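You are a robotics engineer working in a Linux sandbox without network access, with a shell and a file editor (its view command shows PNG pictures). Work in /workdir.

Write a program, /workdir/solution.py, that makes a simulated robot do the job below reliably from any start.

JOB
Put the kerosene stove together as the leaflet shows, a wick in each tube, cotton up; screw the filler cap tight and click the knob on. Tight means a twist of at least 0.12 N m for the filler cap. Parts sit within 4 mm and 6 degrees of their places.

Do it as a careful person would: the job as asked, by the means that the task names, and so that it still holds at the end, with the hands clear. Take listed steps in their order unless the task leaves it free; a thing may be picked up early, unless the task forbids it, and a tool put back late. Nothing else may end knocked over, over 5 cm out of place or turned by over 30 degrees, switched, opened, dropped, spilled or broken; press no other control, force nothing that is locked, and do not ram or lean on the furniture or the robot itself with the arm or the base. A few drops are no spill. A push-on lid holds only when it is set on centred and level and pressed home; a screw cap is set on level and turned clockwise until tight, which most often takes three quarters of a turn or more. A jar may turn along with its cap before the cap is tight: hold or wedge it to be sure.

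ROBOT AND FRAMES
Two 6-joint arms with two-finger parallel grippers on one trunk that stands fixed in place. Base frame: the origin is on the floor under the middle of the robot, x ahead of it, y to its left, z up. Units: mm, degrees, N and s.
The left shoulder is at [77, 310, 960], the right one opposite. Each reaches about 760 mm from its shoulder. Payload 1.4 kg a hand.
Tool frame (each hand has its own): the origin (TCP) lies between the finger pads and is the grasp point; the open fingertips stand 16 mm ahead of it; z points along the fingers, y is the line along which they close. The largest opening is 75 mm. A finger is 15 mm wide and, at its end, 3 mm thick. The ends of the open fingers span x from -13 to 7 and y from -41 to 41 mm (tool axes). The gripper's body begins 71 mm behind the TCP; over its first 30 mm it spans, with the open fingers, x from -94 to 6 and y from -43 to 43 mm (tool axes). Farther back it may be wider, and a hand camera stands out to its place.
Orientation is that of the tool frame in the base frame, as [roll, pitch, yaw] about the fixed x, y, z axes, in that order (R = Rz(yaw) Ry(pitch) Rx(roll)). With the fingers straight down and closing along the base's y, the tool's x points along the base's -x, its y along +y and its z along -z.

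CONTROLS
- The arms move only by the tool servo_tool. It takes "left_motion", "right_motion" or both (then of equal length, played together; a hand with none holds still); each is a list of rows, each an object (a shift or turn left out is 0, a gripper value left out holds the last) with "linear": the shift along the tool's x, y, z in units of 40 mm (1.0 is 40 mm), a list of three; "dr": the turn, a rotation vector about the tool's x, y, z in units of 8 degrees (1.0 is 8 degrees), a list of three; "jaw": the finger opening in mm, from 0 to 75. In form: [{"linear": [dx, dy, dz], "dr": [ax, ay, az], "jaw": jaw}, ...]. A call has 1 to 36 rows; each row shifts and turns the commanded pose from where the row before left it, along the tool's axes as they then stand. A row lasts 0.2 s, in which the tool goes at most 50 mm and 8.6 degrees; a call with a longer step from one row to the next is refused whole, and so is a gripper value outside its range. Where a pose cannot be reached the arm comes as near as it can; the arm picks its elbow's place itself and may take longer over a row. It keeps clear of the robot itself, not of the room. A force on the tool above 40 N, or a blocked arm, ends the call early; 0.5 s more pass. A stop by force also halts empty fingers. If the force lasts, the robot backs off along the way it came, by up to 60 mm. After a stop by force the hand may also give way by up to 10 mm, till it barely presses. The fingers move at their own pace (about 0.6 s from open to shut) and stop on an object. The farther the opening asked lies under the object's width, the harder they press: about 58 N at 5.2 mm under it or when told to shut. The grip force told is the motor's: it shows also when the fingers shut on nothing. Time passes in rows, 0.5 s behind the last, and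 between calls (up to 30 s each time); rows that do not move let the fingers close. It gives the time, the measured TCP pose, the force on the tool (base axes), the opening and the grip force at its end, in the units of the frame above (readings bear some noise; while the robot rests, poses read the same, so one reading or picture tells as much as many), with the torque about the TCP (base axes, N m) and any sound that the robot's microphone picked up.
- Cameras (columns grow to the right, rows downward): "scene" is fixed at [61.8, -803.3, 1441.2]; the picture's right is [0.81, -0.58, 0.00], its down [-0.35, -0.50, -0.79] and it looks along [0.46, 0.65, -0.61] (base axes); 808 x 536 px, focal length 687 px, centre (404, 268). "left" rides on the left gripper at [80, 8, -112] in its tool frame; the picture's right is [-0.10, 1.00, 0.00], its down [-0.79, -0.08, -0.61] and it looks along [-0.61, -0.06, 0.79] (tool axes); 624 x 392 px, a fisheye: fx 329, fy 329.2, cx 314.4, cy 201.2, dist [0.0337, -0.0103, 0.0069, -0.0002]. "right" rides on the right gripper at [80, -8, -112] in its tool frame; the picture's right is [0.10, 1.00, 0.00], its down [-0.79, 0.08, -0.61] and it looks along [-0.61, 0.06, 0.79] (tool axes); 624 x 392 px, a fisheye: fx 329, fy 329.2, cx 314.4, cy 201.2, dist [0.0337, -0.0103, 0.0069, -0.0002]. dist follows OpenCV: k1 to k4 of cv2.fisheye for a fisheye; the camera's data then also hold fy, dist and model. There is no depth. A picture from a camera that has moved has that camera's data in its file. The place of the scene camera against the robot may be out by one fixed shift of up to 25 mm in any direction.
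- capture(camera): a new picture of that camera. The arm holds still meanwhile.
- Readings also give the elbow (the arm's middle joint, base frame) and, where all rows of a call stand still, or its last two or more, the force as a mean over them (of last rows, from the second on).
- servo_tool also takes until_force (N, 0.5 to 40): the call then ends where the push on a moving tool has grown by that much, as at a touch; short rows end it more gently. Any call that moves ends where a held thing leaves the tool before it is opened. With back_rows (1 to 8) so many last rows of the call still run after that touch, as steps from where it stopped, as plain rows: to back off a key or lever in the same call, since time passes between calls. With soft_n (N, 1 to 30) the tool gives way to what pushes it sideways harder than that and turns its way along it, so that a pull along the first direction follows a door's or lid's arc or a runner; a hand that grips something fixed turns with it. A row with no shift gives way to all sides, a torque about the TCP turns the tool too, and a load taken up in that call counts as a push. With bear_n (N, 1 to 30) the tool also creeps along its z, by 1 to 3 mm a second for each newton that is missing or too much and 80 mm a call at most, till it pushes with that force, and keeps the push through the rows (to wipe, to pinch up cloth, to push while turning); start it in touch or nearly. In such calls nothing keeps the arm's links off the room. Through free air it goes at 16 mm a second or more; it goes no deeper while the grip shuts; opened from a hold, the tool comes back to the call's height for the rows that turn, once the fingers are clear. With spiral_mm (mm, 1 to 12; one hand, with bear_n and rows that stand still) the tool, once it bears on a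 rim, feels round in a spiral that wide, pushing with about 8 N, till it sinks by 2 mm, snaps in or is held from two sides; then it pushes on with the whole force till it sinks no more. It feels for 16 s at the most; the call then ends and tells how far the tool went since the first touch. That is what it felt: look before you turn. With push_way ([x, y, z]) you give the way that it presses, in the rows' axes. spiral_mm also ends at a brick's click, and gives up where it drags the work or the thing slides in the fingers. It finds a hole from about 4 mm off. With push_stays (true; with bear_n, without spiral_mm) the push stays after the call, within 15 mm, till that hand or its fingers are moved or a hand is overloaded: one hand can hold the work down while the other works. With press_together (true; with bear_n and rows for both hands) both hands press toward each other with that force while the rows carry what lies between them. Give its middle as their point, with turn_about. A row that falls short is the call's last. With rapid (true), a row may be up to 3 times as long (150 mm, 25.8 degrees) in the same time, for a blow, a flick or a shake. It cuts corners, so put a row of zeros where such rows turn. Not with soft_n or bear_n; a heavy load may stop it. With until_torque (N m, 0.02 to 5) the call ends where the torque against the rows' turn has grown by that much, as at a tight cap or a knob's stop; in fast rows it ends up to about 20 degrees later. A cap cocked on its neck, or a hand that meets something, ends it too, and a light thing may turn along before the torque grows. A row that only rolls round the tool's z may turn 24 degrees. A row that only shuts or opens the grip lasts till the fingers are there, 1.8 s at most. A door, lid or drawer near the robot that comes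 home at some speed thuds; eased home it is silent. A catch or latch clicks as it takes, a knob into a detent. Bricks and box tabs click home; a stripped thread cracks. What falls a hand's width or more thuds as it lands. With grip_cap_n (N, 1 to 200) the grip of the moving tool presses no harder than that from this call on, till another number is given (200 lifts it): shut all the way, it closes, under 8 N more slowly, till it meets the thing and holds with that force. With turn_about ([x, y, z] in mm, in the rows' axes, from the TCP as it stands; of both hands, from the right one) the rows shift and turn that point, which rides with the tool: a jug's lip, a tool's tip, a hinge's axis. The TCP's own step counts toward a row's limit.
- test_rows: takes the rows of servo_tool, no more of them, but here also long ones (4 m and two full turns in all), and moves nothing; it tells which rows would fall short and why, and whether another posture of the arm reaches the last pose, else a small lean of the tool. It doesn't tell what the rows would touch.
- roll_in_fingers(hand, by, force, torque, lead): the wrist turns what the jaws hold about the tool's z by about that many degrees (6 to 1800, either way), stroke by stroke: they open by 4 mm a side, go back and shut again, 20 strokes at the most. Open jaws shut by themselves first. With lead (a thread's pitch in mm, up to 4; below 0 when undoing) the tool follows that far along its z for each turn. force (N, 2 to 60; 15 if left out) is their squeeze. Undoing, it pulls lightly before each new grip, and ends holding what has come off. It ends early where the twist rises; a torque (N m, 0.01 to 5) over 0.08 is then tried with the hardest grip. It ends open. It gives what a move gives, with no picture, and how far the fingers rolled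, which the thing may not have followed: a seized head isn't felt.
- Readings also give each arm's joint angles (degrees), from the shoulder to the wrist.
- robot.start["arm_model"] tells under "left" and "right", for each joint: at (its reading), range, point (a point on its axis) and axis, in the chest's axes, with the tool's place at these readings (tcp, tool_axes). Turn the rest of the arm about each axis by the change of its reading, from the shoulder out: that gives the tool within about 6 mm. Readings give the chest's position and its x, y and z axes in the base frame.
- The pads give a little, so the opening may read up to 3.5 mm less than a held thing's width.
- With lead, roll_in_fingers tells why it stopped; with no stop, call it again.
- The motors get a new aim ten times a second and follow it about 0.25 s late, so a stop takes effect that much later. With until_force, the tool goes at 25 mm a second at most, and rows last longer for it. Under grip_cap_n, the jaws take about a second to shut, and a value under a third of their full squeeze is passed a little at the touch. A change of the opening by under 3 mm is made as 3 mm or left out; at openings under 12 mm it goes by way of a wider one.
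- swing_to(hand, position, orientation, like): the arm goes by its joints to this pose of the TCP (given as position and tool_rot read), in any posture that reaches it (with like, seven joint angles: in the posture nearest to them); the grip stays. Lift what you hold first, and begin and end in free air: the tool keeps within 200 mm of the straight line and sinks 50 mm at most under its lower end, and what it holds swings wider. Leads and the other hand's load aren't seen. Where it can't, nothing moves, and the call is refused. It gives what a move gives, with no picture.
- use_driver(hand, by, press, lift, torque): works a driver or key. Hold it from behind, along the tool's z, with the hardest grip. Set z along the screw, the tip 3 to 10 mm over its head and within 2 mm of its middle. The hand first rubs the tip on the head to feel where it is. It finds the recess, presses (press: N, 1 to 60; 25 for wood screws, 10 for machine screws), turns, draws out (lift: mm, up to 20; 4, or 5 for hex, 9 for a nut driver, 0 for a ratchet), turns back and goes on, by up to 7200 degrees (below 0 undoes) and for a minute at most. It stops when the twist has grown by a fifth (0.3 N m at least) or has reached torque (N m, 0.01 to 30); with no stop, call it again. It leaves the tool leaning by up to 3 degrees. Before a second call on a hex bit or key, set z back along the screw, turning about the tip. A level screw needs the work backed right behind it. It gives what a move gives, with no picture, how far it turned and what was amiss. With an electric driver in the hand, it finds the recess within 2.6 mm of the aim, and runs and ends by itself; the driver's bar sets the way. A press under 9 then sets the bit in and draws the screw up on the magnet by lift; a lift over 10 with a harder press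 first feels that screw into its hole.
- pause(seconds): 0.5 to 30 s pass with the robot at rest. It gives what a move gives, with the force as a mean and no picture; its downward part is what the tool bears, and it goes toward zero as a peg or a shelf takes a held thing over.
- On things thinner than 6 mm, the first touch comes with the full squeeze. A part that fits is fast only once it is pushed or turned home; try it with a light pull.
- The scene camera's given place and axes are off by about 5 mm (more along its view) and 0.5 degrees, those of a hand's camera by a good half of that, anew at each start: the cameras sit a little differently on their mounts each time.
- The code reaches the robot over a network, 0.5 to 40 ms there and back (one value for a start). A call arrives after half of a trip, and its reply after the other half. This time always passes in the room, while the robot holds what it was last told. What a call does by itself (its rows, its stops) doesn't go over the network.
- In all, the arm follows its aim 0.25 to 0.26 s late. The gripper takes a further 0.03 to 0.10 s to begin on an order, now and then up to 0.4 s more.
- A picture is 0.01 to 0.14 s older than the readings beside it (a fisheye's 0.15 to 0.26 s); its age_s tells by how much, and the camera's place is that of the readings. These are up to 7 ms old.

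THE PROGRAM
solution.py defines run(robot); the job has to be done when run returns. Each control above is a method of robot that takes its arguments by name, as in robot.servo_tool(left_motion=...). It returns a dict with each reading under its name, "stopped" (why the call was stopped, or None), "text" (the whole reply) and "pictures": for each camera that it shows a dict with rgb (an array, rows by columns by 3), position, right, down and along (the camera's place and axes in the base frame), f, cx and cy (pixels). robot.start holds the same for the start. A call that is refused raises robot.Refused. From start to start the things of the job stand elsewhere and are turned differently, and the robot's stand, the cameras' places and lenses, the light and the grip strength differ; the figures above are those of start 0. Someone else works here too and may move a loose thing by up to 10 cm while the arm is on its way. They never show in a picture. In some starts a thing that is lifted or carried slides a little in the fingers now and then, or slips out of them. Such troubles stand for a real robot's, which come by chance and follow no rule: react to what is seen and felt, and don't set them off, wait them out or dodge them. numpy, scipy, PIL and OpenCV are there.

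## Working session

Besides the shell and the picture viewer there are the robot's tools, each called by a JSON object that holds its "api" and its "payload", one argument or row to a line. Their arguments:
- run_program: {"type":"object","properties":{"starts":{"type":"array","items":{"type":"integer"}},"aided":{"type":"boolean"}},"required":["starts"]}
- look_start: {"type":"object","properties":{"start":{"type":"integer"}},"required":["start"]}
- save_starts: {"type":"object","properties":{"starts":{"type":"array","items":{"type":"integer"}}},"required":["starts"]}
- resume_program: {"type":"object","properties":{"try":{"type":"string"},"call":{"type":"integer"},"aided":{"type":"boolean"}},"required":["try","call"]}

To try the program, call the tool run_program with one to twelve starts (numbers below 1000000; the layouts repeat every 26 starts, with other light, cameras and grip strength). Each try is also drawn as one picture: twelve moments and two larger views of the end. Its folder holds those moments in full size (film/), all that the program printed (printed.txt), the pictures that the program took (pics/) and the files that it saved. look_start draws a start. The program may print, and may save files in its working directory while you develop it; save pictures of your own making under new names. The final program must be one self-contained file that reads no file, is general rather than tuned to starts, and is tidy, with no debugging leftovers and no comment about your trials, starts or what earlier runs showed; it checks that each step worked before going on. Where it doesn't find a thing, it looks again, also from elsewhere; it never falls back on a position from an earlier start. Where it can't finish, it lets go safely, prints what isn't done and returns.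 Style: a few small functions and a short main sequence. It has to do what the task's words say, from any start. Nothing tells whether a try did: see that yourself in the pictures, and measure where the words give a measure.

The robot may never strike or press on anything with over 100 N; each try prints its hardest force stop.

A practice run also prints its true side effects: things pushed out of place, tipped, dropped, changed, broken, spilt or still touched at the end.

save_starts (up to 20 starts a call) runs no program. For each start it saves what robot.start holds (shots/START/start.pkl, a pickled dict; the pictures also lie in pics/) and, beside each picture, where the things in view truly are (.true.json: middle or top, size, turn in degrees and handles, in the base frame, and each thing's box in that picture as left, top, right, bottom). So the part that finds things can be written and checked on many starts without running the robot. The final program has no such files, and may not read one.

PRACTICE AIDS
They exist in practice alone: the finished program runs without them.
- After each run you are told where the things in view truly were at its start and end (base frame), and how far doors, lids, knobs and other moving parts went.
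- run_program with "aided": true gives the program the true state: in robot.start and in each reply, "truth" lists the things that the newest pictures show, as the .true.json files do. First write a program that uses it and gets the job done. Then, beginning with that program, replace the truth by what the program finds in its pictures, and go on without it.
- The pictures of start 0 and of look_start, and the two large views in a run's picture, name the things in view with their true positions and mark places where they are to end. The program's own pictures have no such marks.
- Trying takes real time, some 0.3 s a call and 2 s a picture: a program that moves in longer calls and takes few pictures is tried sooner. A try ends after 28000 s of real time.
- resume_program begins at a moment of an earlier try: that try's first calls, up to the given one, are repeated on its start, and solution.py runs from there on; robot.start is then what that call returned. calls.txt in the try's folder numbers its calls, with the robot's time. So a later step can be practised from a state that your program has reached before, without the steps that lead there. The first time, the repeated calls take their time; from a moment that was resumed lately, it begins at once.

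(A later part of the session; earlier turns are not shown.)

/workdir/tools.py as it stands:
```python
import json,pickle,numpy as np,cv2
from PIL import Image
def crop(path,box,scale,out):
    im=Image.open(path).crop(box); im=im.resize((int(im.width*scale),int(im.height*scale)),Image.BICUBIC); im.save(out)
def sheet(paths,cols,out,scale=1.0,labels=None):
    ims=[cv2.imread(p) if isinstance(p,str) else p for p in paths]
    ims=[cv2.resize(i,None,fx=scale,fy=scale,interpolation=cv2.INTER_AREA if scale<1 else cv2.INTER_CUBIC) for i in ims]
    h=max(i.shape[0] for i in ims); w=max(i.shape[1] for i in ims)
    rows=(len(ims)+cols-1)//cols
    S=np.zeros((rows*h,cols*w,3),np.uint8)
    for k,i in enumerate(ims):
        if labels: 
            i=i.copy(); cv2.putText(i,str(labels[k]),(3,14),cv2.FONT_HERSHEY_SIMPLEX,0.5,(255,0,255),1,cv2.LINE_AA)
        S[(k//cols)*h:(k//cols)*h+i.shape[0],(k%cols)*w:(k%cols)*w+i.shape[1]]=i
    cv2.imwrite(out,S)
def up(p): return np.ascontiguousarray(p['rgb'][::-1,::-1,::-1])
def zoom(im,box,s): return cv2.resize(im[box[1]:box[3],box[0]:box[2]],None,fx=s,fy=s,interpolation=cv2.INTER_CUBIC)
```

```bash
cd /workdir && cat src/a_math.py src/b_shapes.py src/c_see.py; cat xlog.py xrun.py dev.py lg.sh fin.sh
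```

```text
"""Assembles the kerosene stove: knob, filler cap, wicks, sleeves, spreader, shield, pan support.

Lengths are in mm and angles in degrees. The world frame lies on the work board under the stove.
"""
from functools import partial
from itertools import product

import cv2
import numpy as np
from numpy.linalg import inv, norm
from scipy.sparse.csgraph import dijkstra
from scipy.spatial import ConvexHull
from scipy.spatial.transform import Rotation

X, Y, Z = np.eye(3)
RAD = np.pi / 180
BUNCH = 16


class Trouble(Exception):
    """A step did not go as it should."""


# ---------------------------------------------------------------- geometry

def frame(shift=(0, 0, 0), turn=(0, 0, 0)):
    """Rigid transforms from shifts and rotation vectors, which broadcast."""
    shift, turn = np.broadcast_arrays(np.asarray(shift, float), np.asarray(turn, float))
    m = np.tile(np.eye(4), shift.shape[:-1] + (1, 1))
    m[..., :3, :3] = Rotation.from_rotvec(turn.reshape(-1, 3) * RAD).as_matrix().reshape(m[..., :3, :3].shape)
    m[..., :3, 3] = shift
    return m


def spin(axis, angle):
    return frame(turn=np.multiply.outer(angle, axis))


def twist(v):
    return frame(v[..., :3], v[..., 3:])


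def untwist(m):
    return np.r_[m[:3, 3], Rotation.from_matrix(m[:3, :3]).as_rotvec(degrees=True)]


def adjoint(m):
    """Carries a twist from frame m to the frame that m is given in."""
    r = m[:3, :3]
    return np.block([[r, np.cross(m[:3, 3], r.T).T * RAD], [0 * r, r]])


def apply(m, points):
    return points @ np.swapaxes(m[..., :3, :3], -1, -2) + m[..., None, :3, 3]


def unit(v):
    return v / (norm(v, axis=-1, keepdims=True) + 1e-12)


def polar(radius, angle):
    return radius * np.cos(angle * RAD), radius * np.sin(angle * RAD)


def grid(*axes):
    return np.stack(np.meshgrid(*axes, indexing='ij'), -1).reshape(-1, len(axes)).astype(float)


def batches(items, size):
    return [items[k:k + size] for k in range(0, len(items), size)]


def bunches(points):
    """Points in bunches of near neighbours, each led by its most central one."""
    if len(points) <= BUNCH:
        return np.resize(points[norm(points - points.mean(0), axis=1).argsort()], (1, BUNCH, 3))
    points, half = points[points[:, np.ptp(points, axis=0).argmax()].argsort()], -len(points) // (2 * BUNCH) * -BUNCH
    return np.r_[bunches(points[:half]), bunches(points[half:])]


def pointing(place, yaw, pitch):
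    """Tool pose: fingers down, leant away from the camera's side by pitch, then turned by yaw."""
    return frame(place) @ spin(Z, yaw) @ spin(Y, 180 - np.asarray(pitch, float))


def raised(pose, height):
    return frame(np.multiply.outer(height, Z)) @ pose


def tilt_of(pose):
    return np.arccos(np.clip(pose[..., 2, 2], -1, 1)) / RAD


# ---------------------------------------------------------------- shapes

# Mean and spread of (green - red, yellow - blue, brightness), in log units.
PAINTS = {
    'air': ((-.06, .17, 5.0), (.15, .2, .5)),
    'board': ((-.03, .15, 5.35), (.04, .07, .22)),
    'side': ((-.13, .31, 4.8), (.05, .08, .25)),
    'wood': ((-.26, .45, 4.9), (.1, .13, .28)),
    'cup': ((-.21, .5, 4.6), (.06, .13, .34)),
    'hand': ((-.05, .13, 4.1), (.05, .08, .5)),
    'green': ((.32, .19, 4.4), (.14, .09, .3)),
    'leaf': ((.33, .17, 4.7), (.15, .09, .3)),
    'moss': ((.5, .14, 4.15), (.12, .09, .25)),
    'brass': ((-.26, 1.2, 4.5), (.12, .32, .45)),
    'gilt': ((-.2, 1.1, 4.75), (.13, .4, .45)),
    'bore': ((-.4, 1.55, 3.7), (.1, .45, .4)),
    'red': ((-.95, .62, 4.7), (.28, .2, .32)),
    'hole': ((-1.35, .85, 3.7), (.45, .3, .5)),
    'black': ((-.06, .17, 4.1), (.05, .09, .35)),
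    'steel': ((-.06, .21, 4.75), (.06, .09, .33)),
    'dotted': ((-.08, .24, 4.7), (.06, .1, .33)),
    'inside': ((-.06, .2, 4.35), (.05, .07, .3)),
    'rim': ((-.02, .1, 5.15), (.05, .09, .4)),
    'disc': ((0, .06, 5.2), (.04, .06, .3)),
    'tin': ((-.1, .28, 4.6), (.06, .11, .3)),
    'cotton': ((-.06, .21, 5.05), (.05, .1, .4)),
}
PAINT = {name: k for k, name in enumerate(PAINTS)}
HUE, HUE_SPREAD = np.array(list(PAINTS.values())).transpose(1, 0, 2)
BACKGROUND = [PAINT[name] for name in ('air', 'board', 'side', 'wood')]


def beads(lengths, gap):
    """Evenly spaced fractions along pieces of these lengths, and the piece that each lies on."""
    n = np.round(lengths / gap).astype(int)
    piece = np.repeat(np.arange(len(n)), n)
    return piece, (np.arange(n.sum()) - (np.cumsum(n) - n)[piece] + .5) / n[piece]


class Shape:
    """A body of lathes (x, y, [(radius, z, paint), ...]) and convex blocks (corners, paint)."""

    def __init__(self, lathes=(), blocks=()):
        self.bands = np.reshape([(x, y, a[0], a[1], b[0], b[1] + 1e-3 * (a[1] == b[1]), PAINT[a[2]])
                                 for x, y, line in lathes for a, b in zip(line, line[1:])], (-1, 7))
        self.rings = np.reshape([(x, y, *v[:2]) for x, y, line in lathes for v in line], (-1, 4))
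        self.tubes = [(x, y, *np.sort([v[:2] for v in line], 0)[[0, -1]].T) for x, y, line in lathes]
        self.blocks, edges = [], []
        for corners, paint in blocks:
            hull = ConvexHull(corners)
            faces = hull.equations
            self.blocks.append((np.unique(faces.round(5), axis=0), PAINT[paint]))
            edges += [hull.points[np.delete(hull.simplices[i], k)] for (i, k), j in np.ndenumerate(hull.neighbors)
                      if j > i and faces[i, :3] @ faces[j, :3] < .99]
        self.edges = np.reshape(edges, (-1, 2, 3))
        points = self.outline(1e4 * X, 4)[0]
        self.middle = (points.min(0) + points.max(0)) / 2
        self.radius = norm(points - self.middle, axis=1).max() + 2

    def outline(self, eye, gap):
        """Points and tangents on the edges, and on the silhouettes as seen from the eye."""
        x, y, r0, z0, r1, z1, _ = self.bands.T
        cos = (r0 + (eye[2] - z0) * (r1 - r0) / (z1 - z0)) / np.hypot(eye[0] - x, eye[1] - y)
        lines = [self.edges]
        for side in (1, -1):
            a = np.arctan2(eye[1] - y, eye[0] - x) + side * np.arccos(np.clip(cos, -1, 1))
            ends = [np.c_[x + r * np.cos(a), y + r * np.sin(a), z] for r, z in ((r0, z0), (r1, z1))]
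            lines.append(np.stack(ends, 1)[abs(cos) < 1])
        lines = np.concatenate(lines)
        span = lines[:, 1] - lines[:, 0]
        i, t = beads(norm(span, axis=1), gap)
        j, a = beads(2 * np.pi * self.rings[:, 2], gap)
        (x, y, r, z), (c, s) = self.rings[j].T, polar(1, 360 * a)
        return (np.r_[lines[i, 0] + t[:, None] * span[i], np.c_[x + r * c, y + r * s, z]],
                np.r_[unit(span[i]), np.c_[-s, c, 0 * a]])

    def cast(self, eye, rays):
        """Distance along each ray from the eye to the body, and the paint that it meets."""
        x, y, r0, z0, r1, z1, paints = self.bands.T[..., None]
        dx, dy, dz = rays.T
        slope = (r1 - r0) / (z1 - z0)
        x, y, r = eye[0] - x, eye[1] - y, r0 + slope * (eye[2] - z0)
        a, b = dx * dx + dy * dy - (slope * dz) ** 2, x * dx + y * dy - r * slope * dz
        disc = b * b - a * (x * x + y * y - r * r)
        hits, paints = [], [*paints[:, 0]] * 2
        for side in (1, -1):
            t = (side * np.sqrt(abs(disc)) - b) / a
            z = eye[2] + t * dz
            hits += [*np.where((disc > 0) & (t > 0) & ((z - z0) * (z - z1) <= 0), t, np.inf)]
        for faces, paint in self.blocks:
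            along = faces[:, :3] @ rays.T + 1e-12
            t = -(faces[:, :3] @ eye + faces[:, 3])[:, None] / along
            enter, leave = np.where(along < 0, t, -np.inf).max(0), np.where(along > 0, t, np.inf).min(0)
            hits.append(np.where((enter < leave) & (enter > 0), enter, np.inf))
            paints.append(paint)
        return np.min(hits, 0), np.array(paints, int)[np.argmin(hits, 0)]

    def distance(self, points):
        """How far points lie outside the body, on the safe side."""
        gaps = [(faces[:, :3] @ points.T + faces[:, 3:]).max(0) for faces, _ in self.blocks]
        for x, y, (r0, r1), (z0, z1) in self.tubes:
            r, z = np.hypot(points[:, 0] - x, points[:, 1] - y), points[:, 2]
            dr, dz = np.maximum(r - r1, r0 - r if r0 else -r1), np.maximum(z0 - z, z - z1)
            gaps.append(np.where((dr > 0) & (dz > 0), np.hypot(dr, dz), np.maximum(dr, dz)))
        return np.min(gaps, 0)

    def skin(self, gap):
        """Points all over the surface."""
        eyes = 1e4 * np.c_[(*polar(1, np.arange(0, 180, 15)), np.zeros(12))]
        points = [self.outline(eye, gap)[0] for eye in eyes]
        for faces, _ in self.blocks:
            own = points[0][(points[0] @ faces[:, :3].T + faces[:, 3]).max(1) < .1]
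            cloud = grid(*[np.arange(a, b + 1, gap) for a, b in zip(own.min(0), own.max(0))])
            points.append(cloud[abs((cloud @ faces[:, :3].T + faces[:, 3]).max(1) + gap / 2) <= gap / 2 + .1])
        points = np.concatenate(points)
        return points[np.unique((points / gap * 1.5).round(), axis=0, return_index=True)[1]]


def pipe(x, y, outer, inner, z0, z1, paint, lip=None, bore=None):
    return x, y, [(outer, z0, paint), (outer, z1, lip or paint), (inner, z1, bore or paint),
                  (inner, z0, lip or paint), (outer, z0, paint)]


def finger(side):
    sections = ((15.9, -6, 0, 2.8), (-10.6, -27.7, .5, 7.5), (-46, -61.6, 3.5, 22.2), (-48, -88, 3.8, 23.7),
                (-66, -90, 3.8, 23.7))
    cuts = [grid((back, 6.4), (side * inner, side * outer), (z,)) for z, back, inner, outer in sections]
    return Shape(blocks=[(np.r_[a, b], 'hand') for a, b in zip(cuts, cuts[1:])])


TABLE_EDGE, TABLE_TOP = -245, -12
PAN_FLOOR, NECK_SHOULDER, TUBE_TOP, POST_SHOULDER = 75.5, 84.2, 103.2, 195.2
TUBES = [polar(40, 22.5 + 45 * k) for k in range(8)]
POSTS = [polar(90, 120 * k) for k in range(3)]
CUPS = [(-160, 69 + 38 * k) for k in range(8)]
NECK, PIN = polar(94.1, 162), polar(122.3, 207)

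STOVE = Shape(
    [(0, 0, [(110, 0, 'green'), (115, 5, 'green'), (115, 45.7, 'green'), (105.8, 56.4, 'green'), (0, 62, '')]),
     (0, 0, [(0, 69.6, 'steel'), (74.8, 69.6, 'steel'), (74.8, PAN_FLOOR, 'steel'), (0, PAN_FLOOR, '')]),
     pipe(0, 0, 74.8, 72.3, PAN_FLOOR, 83, 'steel', 'rim'),
     (*NECK, [(11.5, 56, 'steel'), (11.5, 84.2, 'steel'), (9.85, 84.2, 'brass'), (9.85, 94.4, 'brass'),
              (7.6, 94.4, 'inside'), (0, 94.4, '')]),
     (*PIN, [(3.3, 66, 'steel'), (3.3, 79, 'steel'), (0, 79, '')])]
    + [pipe(*at, 7.9, 5.85, PAN_FLOOR, TUBE_TOP, 'brass', bore='bore') for at in TUBES]
    + [(*at, [(6.1, 56, 'green'), (6.1, POST_SHOULDER, 'green'), (3.5, POST_SHOULDER, 'steel'),
              (3.5, 203, 'steel'), (1.5, 207, 'steel'), (0, 207, '')]) for at in POSTS],
    [(apply(spin(Z, 207), grid((50, 130.6), (-5, 5), (63, 66))), 'steel')])
RACK = Shape([pipe(*at, 9.7, 6.5, 0, 14, 'cup') for at in CUPS])
BOARD = Shape(blocks=[(grid((-215, 125), (-420, 420), (-.02, 0)), 'board'),
                      (grid((-215, 125), (-420, 420), (TABLE_TOP, -.02)), 'side')])
TABLE = Shape(blocks=[(grid((TABLE_EDGE, 400), (-900, 900), (-60, TABLE_TOP)), 'wood')])
LEAFLET = Shape(blocks=[(grid((160, 400), (-100, 520), (TABLE_TOP, 260)), 'air')])
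STAND = Shape([(60, y, [(65, 856, 'hand'), (65, 1100, 'hand'), (0, 1100, '')]) for y in (300, -300)],
              [(grid((-95, 162), (-425, 425), (700, 856)), 'hand')])
FINGERS = {side: finger(side) for side in (1, -1)}
HAND = Shape([(-44, 0, [(0, -205, 'hand'), (32, -205, 'hand'), (32, -100, '')])],
             [(grid((-94, 10), (-46, 46), (-102, -65)), 'hand'), (grid((-98, -70), (-18, 18), (-138, -102)), 'hand'),
              (grid((-15, 80), (-12, 12), (-133, -114)), 'hand')])
CAMERA = Shape(blocks=[(grid((-15, 15), (-15, 15), (-28, 2)), 'hand')])
LIMBS = [Shape([(0, 0, [(0, -30, 'hand'), (42, -30, 'hand'), (42, end, 'hand'), (0, end, '')])])
         for end in (300, 290, 105, 105)]

WICK = Shape([(0, 0, [(0, 0, 'tin'), (3.5, 0, 'tin'), (5, 2, 'tin'), (5, 28, 'cotton'), (4.6, 29, 'cotton'),
                      (4.6, 51.5, 'cotton'), (0, 52, '')])])
KNOB = Shape([(0, 0, [(0, 14, 'hole'), (4.3, 14, 'hole'), (4.3, 0, 'red'), (10.7, 0, 'red'), (10.8, 16, 'red'),
                      (11.3, 22, 'red'), (8.5, 28, 'red'), (0, 28, '')])])
CAP = Shape([(0, 0, [(0, 14, 'bore'), (11, 14, 'bore'), (11, 0, 'brass'), (15.1, 0, 'brass'), (15.1, 15, 'brass'),
                     (13.6, 18, 'gilt'), (0, 18, '')])])
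INNER = Shape([pipe(0, 0, 29.7, 27.8, 0, 88, 'dotted', 'rim', 'inside')])
OUTER = Shape([pipe(0, 0, 52, 50.2, 0, 96, 'dotted', 'rim', 'inside')])
SHIELD = Shape([pipe(0, 0, 69.1, 67.1, 0, 112, 'green', 'leaf', 'moss')])
SPREADER = Shape([(0, 0, [(0, 0, 'inside'), (26.5, 0, 'inside'), (26.5, 8, 'inside'), (33, 8, 'disc'),
                          (33, 10, 'disc'), (7, 13.5, '')]),
                  (0, 0, [(7, 13.5, 'steel'), (7, 25.5, 'steel'), (5.5, 28, 'disc'), (0, 28, '')])])
SUPPORT = Shape([pipe(0, 0, 103, 98.5, 0, 11, 'black')] + [pipe(*at, 8.4, 4.5, 0, 11.5, 'black') for at in POSTS],
                [(apply(spin(Z, a), grid((38.6, 102), (-1.7, 1.7), (4, 25))), 'black') for a in range(30, 360, 60)])


# ---------------------------------------------------------------- pictures

class Picture:
    """A picture from a hand's fisheye camera."""

    def __init__(self, data, camera):
        self.camera = camera
        self.rgb = data['rgb'].astype(np.float32)
        red, green, blue = np.log(self.rgb + 8).transpose(2, 0, 1)
        self.hue = np.dstack([green - red, (red + green) / 2 - blue, (red + green + blue) / 3])
        strokes = np.uint8([np.eye(11), np.eye(11)[::-1], np.eye(11)[[5] * 11], np.eye(11)[[5] * 11].T])
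        around = np.min([cv2.morphologyEx(green, cv2.MORPH_CLOSE, stroke) for stroke in strokes], 0)
        self.looks = np.dstack([self.hue, cv2.GaussianBlur(np.float32(around - green > .25), (0, 0), 5)])
        self.focal, self.centre = np.array([data['f'], data['fy']]), np.array([data['cx'], data['cy']])
        self.lens = np.r_[data['dist'][::-1], 1]

    def project(self, points):
        r = norm(points[..., :2], axis=-1, keepdims=True) + 1e-9
        angle = np.arctan2(r, points[..., 2:])
        return self.centre + self.focal * points[..., :2] / r * angle * np.polyval(self.lens, angle ** 2)

    def rays(self, pixels):
        xy = (pixels - self.centre) / self.focal
        angle = bent = norm(xy, axis=-1, keepdims=True) + 1e-9
        for _ in range(5):
            angle = bent / np.polyval(self.lens, angle ** 2)
        return np.concatenate([xy / bent * np.sin(angle), np.cos(angle)], -1)

    def holds(self, pixels):
        half = np.array(self.rgb.shape[1::-1]) / 2
        return (abs(pixels - half) < half - 4).all(-1)


def sample(image, pixels):
    flat = np.float32(pixels).reshape(-1, 2)
    rows = np.resize(flat, (len(flat) // 1024 + 1, 1024, 2))
    values = cv2.remap(image, rows, None, cv2.INTER_LINEAR, borderMode=cv2.BORDER_REPLICATE)
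    return values.reshape(-1, image.shape[2])[:len(flat)].reshape(*pixels.shape[:-1], image.shape[2])


def likeness(looks, paint):
    """The log-likelihood that a paint shows this hue and this density of dark dots."""
    misses = 4 * np.log1p(((looks[..., :3] - HUE[paint]) / HUE_SPREAD[paint]) ** 2 / 7) + np.log(HUE_SPREAD[paint])
    return (paint == PAINT['dotted']) * np.minimum(200 * looks[..., 3] - 4, 5) - misses.sum(-1)


def cast(view, rays):
    """Depth and paint along rays, for a view {thing: its pose in the camera's frame}."""
    depth, paint = np.full(len(rays), np.inf), np.zeros(len(rays), int)
    for thing, pose in view.items():
        middle = apply(pose, thing.shape.middle)[0]
        k = np.flatnonzero(middle @ middle - np.maximum(rays @ middle, 0) ** 2 < thing.shape.radius ** 2)
        if len(k):
            d, p = thing.shape.cast(inv(pose)[:3, 3], rays[k] @ pose[:3, :3])
            paint[k], depth[k] = np.where(d < depth[k], p, paint[k]), np.minimum(d, depth[k])
    return depth, paint


class Contour:
    """The visible paint borders of some things, and how they shift when these things move."""

    def __init__(self, picture, view, things, spacing):
        pieces = []
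        for k, thing in enumerate(things):
            pose, eye = view[thing], inv(view[thing])[:3, 3]
            own, tangent = thing.shape.outline(eye, .7 * spacing * max(norm(eye), 120) / picture.focal[0])
            moves = np.concatenate([np.broadcast_to(np.eye(3), (len(own), 3, 3)),
                                    np.cross(np.eye(3), own[:, None]) * RAD], 1)
            pieces.append((np.full(len(own), k), apply(pose, own), tangent @ pose[:3, :3].T, moves @ pose[:3, :3].T))
        owner, points, tangent, moves = map(np.concatenate, zip(*pieces))
        pixels, depth = picture.project(points), norm(points, axis=1)
        along = picture.project(points + .1 * tangent) - pixels
        normal = unit(along)[:, ::-1] * (1, -1)
        run = np.cumsum(np.minimum(norm(np.diff(pixels, axis=0, prepend=0), axis=1) / spacing, 1)) // 1
        k = np.flatnonzero((points[:, 2] > 10) & picture.holds(pixels) & (np.diff(run, prepend=0) > 0))
        k = k[cast(view, unit(points[k]))[0] > depth[k] - 1]
        beside = np.concatenate([pixels[k] + step * normal[k] for step in (.4, 1.8, -.4, -1.8)])
        a, far_a, b, far_b = cast(view, picture.rays(beside))[1].reshape(4, -1)
        shaded = ((far_a == PAINT['hand']) | (far_b == PAINT['hand'])) & (things[0].shape not in FINGERS.values())
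        k, a, b = (values[(a != b) & ~shaded] for values in (k, far_a, far_b))
        self.picture, self.owner, self.pixels, self.normal = picture, owner[k], pixels[k], normal[k]
        self.shift = (picture.project(points[k, None] + .01 * moves[k]) - pixels[k, None]) / .01
        weight = (HUE[a] - HUE[b]) / (HUE_SPREAD[a] ** 2 + HUE_SPREAD[b] ** 2)
        contrast = (weight * (HUE[a] - HUE[b])).sum(1)
        self.weight, self.clear = weight / (contrast[:, None] + 1e-9), contrast > 1.5

    def search(self, shift, x, rng):
        """Cross-entropy search for the unknowns x, of unit prior, that lay the contour on the picture."""
        k = rng.permutation(np.flatnonzero(self.clear))[:400]
        if len(k) < 8:
            return x
        gain, ways = np.linalg.svd(shift[k].transpose(0, 2, 1).reshape(-1, len(x)), full_matrices=False)[1:]
        ways = ways[:max(1, min(6, (gain > np.sqrt(len(k))).sum()))]
        shift, mean, cov = ways @ shift[k], np.zeros(len(ways)), 1.5 * np.eye(len(ways))
        for blur in (3, 2.6, 2.2, 1.8, 1.4):
            hue = cv2.GaussianBlur(self.picture.hue, (0, 0), blur)
            tries = np.r_[[mean], rng.multivariate_normal(mean, cov, 400)]
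            pixels, step = self.pixels[k] + np.einsum('nj,kji->nki', tries, shift), 1.3 * blur * self.normal[k]
            match = ((sample(hue, pixels + step) - sample(hue, pixels - step)) * self.weight[k]).sum(2)
            best = tries[np.argsort(.002 * (tries ** 2).sum(1) - np.clip(match, -.3, .7).mean(1))[:25]]
            mean, cov = best[:8].mean(0), np.cov(best.T) + .15 * cov
        return x + mean @ ways

    def edges(self, reach):
        """Offsets along each normal, and how much an edge at each looks like the expected one."""
        steps = np.arange(-reach - 3, reach + 3.1, .5)
        pixels = self.pixels[:, None] + steps[:, None] * self.normal[:, None]
        along = self.normal[:, None, ::-1] * (1, -1)
        rgb, hue = (sum(sample(image, pixels + k * along) for k in (-1, 0, 1)) / 3
                    for image in (self.picture.rgb, self.picture.hue))
        slope = norm(rgb[:, 8:-2] + rgb[:, 7:-3] + rgb[:, 6:-4] - rgb[:, 4:-6] - rgb[:, 3:-7] - rgb[:, 2:-8], axis=2)
        low, mid, high = slope[:, :-2], slope[:, 1:-1], slope[:, 2:]
        match = ((hue[:, 11:-1] - hue[:, 1:-11]) * self.weight[:, None]).sum(2)
        match = np.where(self.clear[:, None], np.clip(2 * match - .2, 0, 1), .6)
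        offsets = steps[6:-6] + np.clip(.25 * (high - low) / np.maximum(2 * mid - low - high, 1e-6), -1, 1)
        return offsets, ((mid >= low) & (mid > high)) * match * mid ** 2 / (mid ** 2 + 45 ** 2)

    def refine(self, shift, x, reach):
        """Draws the contour onto nearby edges; gives the unknowns x and their covariance.

        One more unknown allows for glare and blur, which make a thing look stouter or slimmer."""
        offsets, strength = self.edges(reach)
        outward = np.sign(((self.pixels - self.pixels.sum(0) / max(len(offsets), 1)) * self.normal).sum(1))
        gain, x, step = np.c_[(shift * self.normal[:, None]).sum(2), .6 * outward], np.r_[x, 0], np.zeros(len(x) + 1)
        for width in np.linspace(reach / 2, reach / 6 + .35, 5):
            pull = strength * np.exp(-.5 * ((offsets - (gain @ step)[:, None]) / width) ** 2)
            aim, self.found = (pull * offsets).sum(1) / (pull.sum(1) + 1e-9), pull.sum(1) / (pull.sum(1) + .15)
            weight = self.found / (2.25 + width ** 2)
            cov = inv(gain.T @ (gain * weight[:, None]) + np.eye(len(x)))
            step = cov @ (gain.T @ (weight * aim) - x)
        return (x + step)[:-1], cov[:-1, :-1]



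# ================= development logging
import pickle, time, builtins, functools, traceback
np.set_printoptions(precision=1, suppress=True, linewidth=200)
_out = open('log.txt', 'w'); _t0 = time.time()
def log(*a): builtins.print(*a, file=_out, flush=True)
def print(*a): builtins.print(*a); log('PRINT', *a)
class G_: robot = None; world = None; pic = None; cs = []; n = 0; S = None; LOG = []
def notes(r): return [l for l in r['text'].split('\n') if not l.startswith(('left_', 'right_', 'chest', 'clock')) and 'joints allow' not in l]
class Spy:
    def __init__(s, robot): s.r = robot; s.start = robot.start; s.truth = robot.start.get('truth'); s.n = 0; s.last = None; s.Refused = robot.Refused; G_.robot = s
    def capture(s, camera):
        c = s.r.capture(camera=camera); s.n += 1; s.truth = c.get('truth'); s.last = dict(c['pictures'][camera]); return c
    def __getattr__(s, k):
        def f(**kw):
            s.n += 1; r = getattr(s.r, k)(**kw)
            if r.get('stopped') or notes(r): log('   NOTE call', s.n, r['stopped'], notes(r), *([r['left_joint angles'], r['right_joint angles']] if r['stopped'] else []))
            return r
        return f
def nm(t): return getattr(t, 'name', None) or {id(STOVE): 'stove', id(BOARD): 'board', id(RACK): 'rack'}.get(id(t.shape), 'finger')
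def flush_pic():
    if G_.old:
        n, cs = G_.prev
        cs = cs + G_.old; cv2.imwrite(f'o{n:03d}.jpg', overlay(cs[0], 2, None, cs[1:]), [1, 70])
    if G_.cs: cv2.imwrite(f'o{G_.n:03d}.jpg', overlay(G_.cs[0], 2, None, G_.cs[1:]), [1, 70])
    G_.prev = G_.n, G_.cs; G_.cs = []; G_.old = []
G_.old = []
_look = Arm.look
def look_(a):
    flush_pic(); p = _look(a); G_.n += 1; G_.pic = p; G_.world = a.world; G_.fresh = a; return p
Arm.look = look_
def terr(part):
    if not G_.robot.truth or not hasattr(part, 'name') or G_.S is None: return ''
    key = part.name.split()[-1] if not part.name.startswith('wick') else 'wick'
    key = {'sleeve': part.name.split()[0]}.get(key, key)
    m = part.middle(); m = apply(inv(part.world.stove.place()), m)[0] if norm(m[:2]) < 135 else m
    c = [(np.array(t['centre']) - G_.S - m, t['tilt']) for t in G_.robot.truth if key in t['name']]
    if not c: return ''
    e, t = min(c, key=lambda c: norm(c[0])); return f'true{e} t{t}/{tilt_of(part.place()):.0f}'
_see = World.see; _match = World.match
def match_(w, *a, **k):
    c = _match(w, *a, **k); G_.ms.append(c); return c
G_.ms = []; World.match = match_
def see_(w, ps, things, *a, **k):
    G_.ms = []; pb = things[0].pose; arm = ps[0].camera.carrier; ab = arm.place(); qs = _see(w, ps, things, *a, **k)
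    cs = [[m for m in G_.ms if m.quality == q][-1] for q in qs]; G_.cs += [c for c in cs if c.picture is G_.pic]; c = cs[0]
    for o in cs:
        if o.picture is not G_.pic: G_.old.append(o)
    if things[0] is w.stove:
        d = G_.robot.last; d.update(h=arm.side, jaw=arm.width, truth=G_.robot.truth, tool=arm.place(), cam=arm.camera.place(), n=G_.n, things={nm(t): t.place() for t in w.found() if hasattr(t, 'name') or t is w.stove}); d['rgb'] = None; d['call'] = G_.robot.n; G_.LOG.append(d)
        if qs[0] < .5 or c is not G_.ms[1]: log(f'    p{G_.n} c{G_.robot.n} {arm.side} stove', *[f'{m.quality:.2f}' for m in G_.ms], untwist(inv(ab) @ arm.place()), untwist(w.stove.place()))
    else: log(f'    p{G_.n} c{G_.robot.n} {"".join(p.camera.carrier.side[0] for p in ps)} {nm(things[0])}', *[f'{m.quality:.2f}' + '*' * (m in cs and len(G_.ms) > len(ps)) for m in G_.ms], 'd', untwist(inv(pb) @ things[0].pose), 'at', things[0].middle(), terr(things[0]))
    return qs
World.see = see_; KEEP = True
def traced(name, show=lambda r, *a: ''):
    f = globals()[name]
    def g(*a, **k):
        t = time.time(); log(f'> {name} c{G_.robot.n}', *[nm(x) for x in a if isinstance(x, Thing)], *[x.side for x in a if isinstance(x, Arm)])
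        r = f(*a, **k); s = show(r, *a)
        if not isinstance(s, str) or s: log(f'< {name} {time.time() - t:.1f}s', s)
        return r
    globals()[name] = g
def lean_of(T): return f'(yaw {np.arctan2(-T[0,1],T[1,1])/RAD:.0f} lean {np.arctan2(-T[2,0],-T[2,2])/RAD:.0f})'
traced('plan', lambda r, w, p, *a: 'none' if not r else f'{r[0].side} pick{lean_of(r[1] @ p.grip)} place{lean_of(r[2] @ p.grip)} pad {(p.grip @ frame(PAD * Z))[:3, 3]} w {p.width}+{p.play} final {r[3]} {r[2][:3, 3]}')
traced('pick', lambda r, arm, *a: f'width {arm.width} force {arm.reply[arm.side + "_finger_force"]}')
traced('insert', lambda r, arm, part: f'eyes {len(r)} {lean_of(arm.place())} at {untwist(inv(part.base.place() @ part.seat) @ part.place())} sag {arm.sag.ravel()}')
traced('seated', lambda r, e, part: f'{r} {untwist(inv(part.seat) @ part.pose)}')
traced('find_wick', lambda r, w, p: 'none' if p.pose is None else f'{p.middle()} {p.pose[:3, 2]} {terr(p)}'); traced('set_down'); traced('survey', lambda r, w, ps, sp: ' '.join(p.name.split()[0] + ('-' if p.pose is None else '+') for p in ps)); traced('find_stove', lambda r, w: -w.stand.pose[:3, 3])
_identify = identify
def identify(picture, part, least):
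    v = _identify(picture, part, least)
    if part.pose is not None:
        G_.cs.append(_match(part.world, picture, [part]))
        log(f'    p{G_.n} identify {part.name} {v:.2f}', part.middle(), terr(part))
    return v
def state(a, tag=''):
    r = a.reply
    log(f'  [{tag}] c{a.robot.n} p', a.place()[:3, 3], 'lead', a.solve(a.order) - a.joints, 'F', r[a.side + '_force'], 'T', r[a.side + '_wrist_torque'], 'w', a.width, r[a.side + '_finger_force'])
def origin(robot):
    wk = [t['centre'] for t in robot.start.get('truth') or () if t['name'] == 'stove wick']
    if wk: G_.S = np.array([wk[0][0] + 160, min(x[1] for x in wk) - 69, 752.]); log('S', G_.S, len(wk))
def guarded(body):
    def run(robot):
        origin(robot)
        try: body(Spy(robot))
        except Exception: log(traceback.format_exc()); raise
        finally: flush_pic(); pickle.dump(G_.LOG, open('log.pkl', 'wb')); log(f'END {time.time() - _t0:.0f}s cpu {time.process_time():.0f}s calls {G_.robot.n} pics {G_.n}')
    return run
def adopt(parts):
    for t in G_.robot.truth or ():
        for part in parts:
            key = {'sleeve': part.name.split()[0]}.get(part.name.split()[-1], part.name.split()[-1])
            if key in t['name'] and part.pose is None:
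                part.put(frame(np.array(t['centre']) - G_.S, (t['yaw'] + 90 * (key == 'support')) * Z) @ spin(Y, t['tilt']) @ frame(-part.shape.middle), (1, 1, 0, 0, 0, 0))
traced('tighten', lambda r, w, c: f'{c.pose[:3, 3]} {untwist(w.stove.place())}'); traced('press', lambda *a: 'ok'); traced('retreat')
_glide = Arm.glide
def glide_(a, joints, push=0, **k):
    _glide(a, joints, push, **k)
    if np.any(push): _out.write(f' [{a.reply[a.side + "_wrist_torque"][2]}]' if np.all(np.equal(push, 2)) else f' F{a.reply[a.side + "_force"][2]}z{a.place()[2, 3]:.0f}')
Arm.glide = glide_
run = guarded(run)
def overlay(c, s=2, box=None, more=()):
    im = cv2.resize(np.uint8(255*(c.picture.rgb[..., ::-1]/255.)**.8), None, fx=s, fy=s, interpolation=cv2.INTER_CUBIC)
    for k in (c, *more):
        g = getattr(k, 'found', np.ones(len(k.pixels)))
        for uv, f, cl in zip(k.pixels, g, k.clear):
            cv2.circle(im, tuple(np.int32(((uv+.5)*s-.5)*16)), 13, ((255, 0, 0) if f > .5 else (0, 0, 255)) if cl else (0, 200, 0), -1, cv2.LINE_AA, 4)
    im = im[::-1, ::-1]
    if box: im = im[box[1]*s:box[3]*s, box[0]*s:box[2]*s]
    return np.ascontiguousarray(im)
def sd(world, thing): return np.sqrt(np.maximum(np.diag(world.cov)[thing.slot], 0))
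#!/bin/sh
d=${1:-$(ls -d runs/* | tail -1)}; sed -E 's/np.float64//g; s/array//g; s/  */ /g; s/\[ /[/g; s/ \]/]/g; s/-0\. /0 /g; s/\.([] ])/\1/g' $d/log.txt | cut -c1-250
#!/bin/sh
# retries, end state and true sleeve offsets of runs
for d in "$@"; do echo "== ${d#runs/} $(./lg.sh $d | tail -1)"; ./lg.sh $d | grep 'PRINT\|Error' | cut -c1-150
./lg.sh $d | awk '/^> seated/{n=$4} /^ p[0-9]+/{last=$0} /^< seated/&&n~/inner|flame|outer|heat|pan/{k=split(last,a,"at "); gsub(/[][]|true/," ",a[k]); split(a[k],v," "); printf "%s(%.1f,%.1f) ", n, v[1]+v[4], v[2]+v[5]} END{print ""}'; done
```

```bash
cd /workdir && ls -d runs/040*; ./lg.sh runs/040_start282 | awk '/^> plan.*inner/{f=1} f' | head -60
```

```text
runs/040_start269
runs/040_start272
runs/040_start273
runs/040_start274
runs/040_start276
runs/040_start282
runs/040_start284
runs/040_start285
> plan c485 inner sleeve
< plan 90.6s right pick(yaw -83 lean 20) place(yaw -69 lean 20) pad [-2.8 0 75] w 58.0+16 final False [-169.5 -34.1 29.7]
> pick c485 inner sleeve right
 p170 c489 right stove 0.00 0.00 0.00 [0 0 0 0 0 0] [0.6 -1.8 0 0 0 0]
 p170 c489 r inner sleeve 0.33* 0.31 0.17 d [0 0 0 0 0 0] at [8.3 -493.3 17.7] true[-0.3 0.3 -0.7] t90/90
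 p171 c493 right stove 0.00 0.00 0.00 [0 0 0 0 0 -0] [0.6 -1.8 0 0 0 0]
 p171 c493 r inner sleeve 0.16 0.33* 0.17 d [0.3 0.4 1.3 0 0 0] at [9 -494.5 17.6] true[-1 1.5 -0.6] t90/90
 p172 c497 right stove 0.00 0.00 0.00 [0 0 0 0 0 0] [0.6 -1.8 0 0 0 0]
 p172 c497 r inner sleeve 0.27 0.28* 0.14 d [-0.1 -0.4 -0.1 0.2 -0.1 0] at [8.4 -494.5 17.6] true[-0.4 1.5 -0.6] t90/90
 p173 c502 right stove 0.00 0.00 0.00 [0 0 0 0 0 -0] [0.6 -1.8 0 0 0 0]
 p173 c502 r inner sleeve 0.05* 0.04 0.17 d [0 0 0 0 0 0] at [11.7 -498 68.5] true[12.3 2 -29.5] t86/89
< pick 62.1s width 50.0 force 50.8
> set_down c502 inner sleeve right
 NOTE call 504 stopped in row 11 (right hand): the held thing left the tool; the commanded pose is now the measured one ['heard: thud', 'stopped in row 11 (right hand): the held thing left the tool; the commanded pose is now the measured one'] [-35.1
PRINT the right arm was stopped: stopped in row 11 (right hand): the held thing left the tool; the commanded pose is now the measured one; trying again
> retreat c504
 NOTE call 505 None ['heard: thud']
> survey c509
< survey 14.2s inner-
> survey c511
< survey 23.5s inner-
> survey c513
 p176 identify inner sleeve 0.48 [-14.7 27.3 119.4] true[-428.8 -77.1 -796.4] t90/0
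 p178 identify inner sleeve 0.48 [-2.3 0 119.5] true[-441.5 -49.3 -796.5] t90/0
< survey 119.4s inner-
> survey c527
 p184 identify inner sleeve 0.48 [-102.4 611.4 17.8] true[-341.6 -660.4 -694.8] t90/90
< survey 113.8s inner-
> survey c540
 p191 identify inner sleeve 0.75 [-6 -8 119.5] true[-437.9 -41.2 -796.5] t90/0
< survey 87.0s inner-
> survey c551
 p194 identify inner sleeve 0.58 [6.6 5 119.5] true[-450.4 -53.9 -796.5] t90/0
 p195 identify inner sleeve 0.76 [-220.8 604 17.8] true[-223.2 -653 -694.8] t90/90
< survey 134.5s inner-
PRINT the inner sleeve is not to be seen; trying again
> retreat c567
> survey c572
< survey 16.0s inner-
> survey c574
< survey 15.8s inner-
> survey c576
< survey 70.5s inner-
> survey c586
 p208 identify inner sleeve 0.52 [-169.3 276.6 29.6] true[-274.7 -325.6 -706.6] t90/90
 p209 identify inner sleeve 0.50 [-270.5 -389.5 17.9] true[-173.5 340.5 -694.9] t90/90
 p212 identify inner sleeve 0.68 [108.5 594.8 17.7] true[-552.5 -643.8 -694.7] t90/90
< survey 109.6s inner-
> survey c602
 p214 identify inner sleeve 0.46 [-235.9 -248.5 17.7] true[-208.1 199.5 -694.7] t90/90
 p215 identify inner sleeve 0.45 [-164.1 -607.2 17.8] true[-279.9 558.2 -694.8] t90/90
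 p217 identify inner sleeve 0.53 [270.1 -633.4 17.9] true[-714.1 584.4 -694.9] t90/90
< survey 94.7s inner-
> survey c616
< survey 91.6s inner-
PRINT the inner sleeve is not to be seen; trying again
> retreat c627
> survey c632
< survey 10.9s inner-
> survey c634
```

```bash
cd /workdir && ./lg.sh runs/040_start276 | awk '/^> plan.*shield/{f=1} f' | head -90
```

```text
> plan c603 heat shield
< plan 0.5s right pick(yaw 30 lean 31) place(yaw 50 lean 40) pad [0 68.5 102] w 3.5+16 final True [0.2 0 75.5]
> pick c603 heat shield right
 p213 c605 r heat shield 0.75 0.76* 0.75 d [1.9 0.9 -0.8 0.3 -0.2 -0.2] at [139.4 -249.9 53.6] true[-2.4 -0.1 1.4] t10/10
 p214 c610 r heat shield 0.70 0.70* 0.70 d [-0.1 -0.3 0.3 -0.2 -0.1 0.1] at [139.2 -250.3 54.1] true[-2.2 0.3 0.9] t10/10
 p215 c613 r heat shield 0.69 0.69* 0.70 d [0 -0.1 0.1 0 -0.1 -0] at [139.1 -250.3 54.4] true[-2.1 0.3 0.6] t10/10
 p216 c616 r heat shield 0.71 0.71* 0.73 d [1.7 -3 1 -1.8 0.2 0] at [145.8 -249.7 100.3] true[-6.8 -0.3 -0.3] t9/9
< pick 42.4s width 2.0 force 53.9
> insert c616 heat shield right
 p218 c621 lr heat shield 0.75 0.47 0.75 0.48 0.77* 0.71* d [6.8 3.8 -3.1 1.8 -3.6 0.1] at [2.9 4.2 286.3] true[-1.2 1.8 -0.3] t5/5
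PRINT the heat shield sits badly in the hand; trying again
> retreat c622
> set_down c626 heat shield right
 p219 c628 right stove 0.07 0.07 0.12 [0 0 0 0 0 -0] [0.7 0 0 0 0 -0.5]
 p219 c628 r heat shield 0.68 0.68* 0.69 d [-0.2 0.1 0.2 -0.1 0 0] at [129.8 -254.3 92.5] true[34.2 6.3 52.5] t2/11
 p220 c634 right stove 0.08 0.07 0.52 [2.7 -0.6 5.2 0 0.4 -0.2] [17.9 1.1 0 0 0 -0.7]
 p220 c634 r heat shield 0.70 0.70* 0.70 d [0 0 0.1 0 -0.1 0] at [138.2 -250.5 70.3] true[-20.2 0.5 -0.3] t10/10
 p221 c639 right stove 0.49 0.49 0.50 [-3.7 -0.2 -0.4 0.2 -0.8 -0.6] [18.7 0.3 0 0 0 -0.6]
 p221 c639 r heat shield 0.21 0.21 0.69* d [5.5 0.5 -0.7 0.2 -2.7 0.1] at [145 -249.2 76.6] true[-30 0.2 -2.6] t7/7
 p222 c644 right stove 0.51 0.50 0.54 [1.4 0.3 0.7 -0.1 0.3 0.1] [11 -1.4 0 0 0 0.1]
 p222 c644 r heat shield 0.68 0.68* 0.69 d [-0.1 0.1 0 0 -0.1 0] at [124.7 -251.9 66.8] true[-13.7 0.9 0.2] t11/11
 p223 c649 right stove 0.07 0.06 0.11 [0 0 0 0 0 -0] [11 -1.4 0 0 0 0.1]
 p223 c649 r heat shield 0.66 0.66* 0.69 d [0 0.1 0.1 0 -0.1 0] at [151.5 -248.2 112.1] true[-35.5 -1.8 -52.1] t13/4
PRINT the heat shield cannot be lined up; trying again
> retreat c649
> set_down c650 heat shield right
 p224 c652 right stove 0.07 0.07 0.08 [0 0 0 0 0 0] [11 -1.4 0 0 0 0.1]
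 p224 c652 r heat shield 0.65 0.65* 0.69 d [0 0 0 0 -0.1 0] at [106.5 -255.2 66.5] true[24.5 6.2 30.5] t11/14
 p225 c658 right stove 0.20 0.52 0.55 [1.6 -0.7 3.4 0.1 0.3 -0.1] [19.8 0.3 0 0 0 -0.3]
 p225 c658 r heat shield 0.43 0.43 0.67* d [2.3 -0.1 0.2 0 -1.2 -0] at [123.1 -251.9 64.2] true[-21.1 -0.1 -0.2] t10/10
 p226 c663 right stove 0.18 0.17 0.18 [0 0 0 0 0 -0] [19.8 0.3 0 0 0 -0.3]
 p226 c663 r heat shield 0.67 0.67* 0.68 d [0.2 -0.1 0.1 -0.1 -0.1 0] at [131.2 -250.7 86.8] true[-26.2 0.7 -24.8] t13/8
 p227 c668 right stove 0.10 0.11 0.17 [0 0 0 0 0 0] [19.8 0.4 0 0 0 -0.3]
 p227 c668 r heat shield 0.68 0.68* 0.68 d [0 0 0 0 0 0] at [139.8 -249.3 92.6] true[-27.8 -0.7 -32.6] t13/6
 p228 c673 right stove 0.11 0.12 0.19 [0 0 0 0 0 -0] [19.8 0.3 0 0 0 -0.3]
 p228 c673 r heat shield 0.64 0.64* 0.66 d [0.1 0 0 0 -0.1 0] at [139.1 -250.6 89.9] true[-30.1 -0.4 -28.9] t12/6
> plan c685 heat shield
< plan 0.3s right pick(yaw 10 lean 35) place(yaw 50 lean 45) pad [-2.1 68.5 104.1] w 3.5+16 final True [19.8 0.3 75.5]
> pick c685 heat shield right
 p229 c687 right stove 0.31 0.31 0.78 [-0.4 -0.4 -0.8 0 0 0.1] [0.9 0.9 0 0 0 0.1]
 p229 c687 r heat shield 0.23 0.29* 0.29 d [3.1 -3.9 -6.6 -2.6 -2.9 1] at [138.4 -251.6 47.7] true[-37.4 0.6 8.3] t0/7
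 p230 c692 r heat shield 0.03 0.09 0.34* d [-4.1 9.5 5.2 -0.8 -5.4 0.4] at [128 -243.3 53.5] true[-23 -4.7 2.5] t0/2
PRINT the heat shield is not where it was; trying again
> retreat c694
> survey c699
 p231 identify heat shield 0.92 [106.6 -249.3 55.8] true[-1.6 1.3 0.2] t0/0
 p232 identify heat shield 0.92 [106 -249.5 56.1] true[-1 1.5 -0.1] t0/0
< survey 17.8s heat+
> plan c703 heat shield
< plan 0.7s right pick(yaw 20 lean 40) place(yaw 50 lean 40) pad [0 68.5 102] w 3.5+16 final True [0.6 -0.6 75.5]
> pick c703 heat shield right
 p233 c705 r heat shield 0.74 0.74* 0.74 d [0.7 -0.1 0.3 0 0 -0] at [106.7 -249.4 56.4] true[-1.7 1.4 -0.4] t0/0
 p234 c707 r heat shield 0.71 0.71* 0.71 d [-0.2 0.1 0 0 0 0] at [106.6 -249.4 56.4] true[-1.6 1.4 -0.4] t0/0
 p235 c711 r heat shield 0.73 0.73* 0.73 d [-0.1 -0.1 0 0 0 0] at [106.5 -249.6 56.4] true[-1.5 1.6 -0.4] t0/0
 p236 c714 r heat shield 0.75 0.75* 0.75 d [0.6 -0.2 0 -0.2 0.1 -0] at [107.6 -248.7 98.7] true[-1.6 1.7 -0.7] t0/1
< pick 33.0s width 3.1 force 53.9
> insert c714 heat shield right
 p238 c718 lr heat shield 0.76 0.70 0.76* 0.70* 0.76 0.70 d [0.2 0.1 0 0 0 0] at [1.6 2.1 288.5] true[-1.2 1.6 -0.5] t1/1
 p240 c725 lr heat shield 0.79 0.71 0.79* 0.71* 0.79 0.71 d [0 0.1 -0.1 0 0.1 0] at [-0.7 1.5 266.8] true[-0.8 1.4 -0.8] t0/0
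 p242 c731 lr heat shield 0.80 0.71 0.80* 0.71* 0.80 0.71 d [0.2 0.1 0 0.1 0 0] at [0.3 -0.1 265.5] true[-0.9 1.2 -0.5] t0/0
 p244 c737 lr heat shield 0.64 0.75 0.64* 0.75* 0.68 0.72 d [-0.3 0.2 0.2 0 0 -0] at [-0.3 -0.6 169.6] true[-0.3 0.4 -0.6] t0/0
 p246 c740 lr heat shield 0.69 0.70 0.69* 0.70* 0.71 0.71 d [0 0.3 -0.1 0.1 0.2 0] at [0.1 0.4 143.3] true[-0.5 0.1 -0.3] t0/0
 p248 c744 lr heat shield 0.71 0.71 0.71* 0.71* 0.72 0.71 d [0 0.1 -0.1 0.1 0 0] at [0.9 -0.2 143.2] true[-0.3 -0.3 -0.2] t1/0
 p250 c747 lr heat shield 0.70 0.73 0.70* 0.73* 0.72 0.73 d [0.1 -0.2 0 -0.2 -0.1 -0] at [1.3 0.5 132.6] true[-0.7 0 -0.6] t1/0
 p252 c751 lr heat shield 0.70 0.72 0.70* 0.72* 0.71 0.72 d [-0.1 0 0 0 0 0] at [0.3 0.2 132.4] true[-0.7 0.3 -0.4] t0/0
 p254 c754 lr heat shield 0.70 0.72 0.70* 0.72* 0.71 0.71 d [0.1 0.1 0 0 0 0] at [0.2 -0.2 131.7] true[-0.5 -0.3 -0.7] t0/0
< insert 181.4s eyes 2 (yaw 50 lean 40) at [-0.6 0.4 0.2 0.2 0.1 50.2] sag [-2.6 1.9 -2.1 -0.1 0.6 0.1]
> seated c757 heat shield
 p256 c759 lr heat shield 0.72 0.66 0.73* 0.66* 0.72 0.66 d [-1.1 -0.1 -0.3 0 0.1 0] at [-0.2 -0.4 131.2] true[0 0.1 -0.2] t0/0
< seated 6.7s True [-1.1 -0.1 -0.3 0 0.1 0]
> plan c760 pan support
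< plan 1.2s left pick(yaw -33 lean 25) place(yaw -30 lean 25) pad [0 -50 16] w 3.5+16 final True [0.8 -0.4 195.2]
> pick c760 pan support left
 p257 c763 l pan support 0.68 0.68* 0.68 d [-0.4 -0.3 0.7 0 0 0.1] at [7.5 280.6 13.4] true[-0.5 -0.6 -0.4] t0/0
 p258 c766 l pan support 0.71 0.71* 0.71 d [0 -0.2 0.1 0 0 0] at [7.3 280.6 13.4] true[-0.3 -0.6 -0.4] t0/0
 p259 c769 l pan support 0.70 0.70* 0.70 d [0 -0.1 0 0 0 0] at [7.2 280.7 13.4] true[-0.2 -0.7 -0.4] t0/0
 p260 c772 l pan support 0.73 0.73* 0.73 d [0.4 -0.2 0 -0.1 -0.3 -0.4] at [9.7 280.3 54.7] true[-0.7 -0.3 -0.7] t1/0
< pick 40.8s width 3.5 force 54.5
> insert c772 pan support left
 p262 c777 rl pan support 0.72 0.60 0.73* 0.60* 0.72 0.61 d [0.1 0 0 -0.1 -0.1 -0.1] at [4.3 -0.4 248] true[-0.2 1.1 -0] t2/1
 p264 c784 rl pan support 0.71 0.62 0.71* 0.62* 0.72 0.62 d [0.1 0.1 0 0 -0.1 -0] at [-0.9 -1.1 223.5] true[-0.1 0.7 -0.5] t0/0
 p266 c788 rl pan support 0.71 0.62 0.71* 0.62* 0.73 0.63 d [0 0.1 -0.1 0 0 -0] at [-0.7 -1.2 225.6] true[-0.2 0.7 -0.6] t0/0
 p268 c792 rl pan support 0.71 0.62 0.71* 0.62* 0.71 0.62 d [0 0 0 0 0 -0] at [0.6 -0.1 223.2] true[-0.5 0.6 -0.2] t0/0
 p270 c795 rl pan support 0.63 0.64 0.63* 0.64* 0.63 0.64 d [0 0 -0.1 -0.1 0 0] at [1.2 -0.8 208.8] true[0 0.1 -0.8] t0/0
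< insert 125.7s eyes 2 (yaw -30 lean 26) at [1.1 -0.1 1.1 0.1 -0.2 -120] sag [-1.4 1 -5.7 1 0.8 -0]
> seated c798 pan support
 p272 c800 rl pan support 0.63 0.63 0.63* 0.63* 0.63 0.63 d [1 -0.2 0.8 0 0.2 -0.1] at [1.3 -0.9 208.5] true[0 0.2 -0.5] t0/0
< seated 7.0s True [1 -0.2 0.8 0 0.2 -0.1]
> retreat c801
END 4169s cpu 591s calls 806 pics 272
```

```bash
cd /workdir && ls runs/040_start276 | grep -v '^o[0-9]' ; sed -n '620,660p' runs/040_start276/calls.txt | cut -c1-220; cat rp.py | head -50
```

```text
calls.txt
film
film.png
log.pkl
log.txt
pics
printed.txt
solution.py
620 1679.0 s capture
621 1679.7 s capture
622 1682.3 s servo_tool
623 1683.6 s servo_tool
624 1685.3 s servo_tool
625 1690.4 s servo_tool
626 1691.7 s servo_tool
627 1699.8 s servo_tool
628 1699.9 s capture
629 1702.9 s servo_tool
630 1706.1 s servo_tool
631 1709.2 s servo_tool
632 1712.3 s servo_tool
633 1715.5 s servo_tool
634 1715.5 s capture
635 1720.0 s servo_tool
636 1723.1 s servo_tool
637 1726.2 s servo_tool
638 1729.4 s servo_tool
639 1729.4 s capture
640 1734.0 s servo_tool
641 1737.1 s servo_tool
642 1740.2 s servo_tool
643 1743.4 s servo_tool
644 1743.4 s capture
645 1747.9 s servo_tool
646 1751.0 s servo_tool
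647 1754.2 s servo_tool
648 1757.3 s servo_tool
649 1757.4 s capture
650 1760.0 s servo_tool
651 1761.4 s servo_tool
652 1761.5 s capture
653 1764.5 s servo_tool
654 1767.7 s servo_tool
655 1770.8 s servo_tool
656 1773.9 s servo_tool
657 1777.1 s servo_tool
658 1777.1 s capture
659 1781.7 s servo_tool
660 1784.8 s servo_tool
"""offline replay of logged pictures: scene(run, n) -> picture, world, parts"""
from core import *
import pickle, glob, json, sys, time
from tools import sheet
exec(open('dev.py').read())
np.set_printoptions(precision=2, suppress=True, linewidth=170)
class R_: start = pickle.load(open('shots/0/start.pkl', 'rb'))
_L = {}
def files(run): return sorted(glob.glob(f'runs/{run}/pics/*_*t.png'), key=lambda f: int(f.split('/')[-1].split('_')[0]))
def logs(run):
    if run not in _L: _L[run] = {d['n']: d for d in pickle.load(open(f'runs/{run}/log.pkl', 'rb'))}
    return _L[run]
def raw(run, n):
    f = files(run)[n + 1]; d = json.load(open(f[:-3] + 'json')); d['rgb'] = np.ascontiguousarray(cv2.imread(f)[..., ::-1]); return d, f.split('_')[-1][:-4]
class Fixed(Arm):
    def place(s, change=None): return s.at if change is None else s.at @ twist(change[s.free])
    def gain(s):
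        rows = np.zeros((6, len(s.world.state))); rows[:, s.free] = adjoint(s.at); return rows
def scene(run, n, keep=True):
    d = dict(logs(run)[n]); d['rgb'] = raw(run, n)[0]['rgb']
    w = World(); w.stand.put(frame((-450, 0, -752))); a = Fixed(R_, w, d['h']); a.at = d['tool']; a.free = w.reserve((.4, .4, .4, .1, .1, .1)); w.arms = [a]
    a.camera.put(inv(d['tool']) @ d['cam'], 0, a); [l.put(None) for l in a.limbs]; w.stand.pose = None
    a.width = d['jaw']; a.fingers[0].pose, a.fingers[1].pose = frame(np.outer((.5, -.5), a.width * Y))
    w.stove.put(d['things']['stove']); c, k, ws, *rest = stove_parts(w); P = {p.name.split()[0] if p not in ws else p.name: p for p in (c, k, *ws, *rest)}
    for p in P.values():
        if p.name in d['things'] and keep: p.put(d['things'][p.name])
    return Picture(d, a.camera), w, P
def origin_of(run):
    return np.array([float(x) for x in open(f'runs/{run}/log.txt').readline().strip()[3:].split(']')[0].split()])
def truth(run, n, key):
    return [(np.array(t['centre']) - origin_of(run), t['tilt'], t['yaw']) for t in logs(run)[n]['truth'] if key in t['name']]
```

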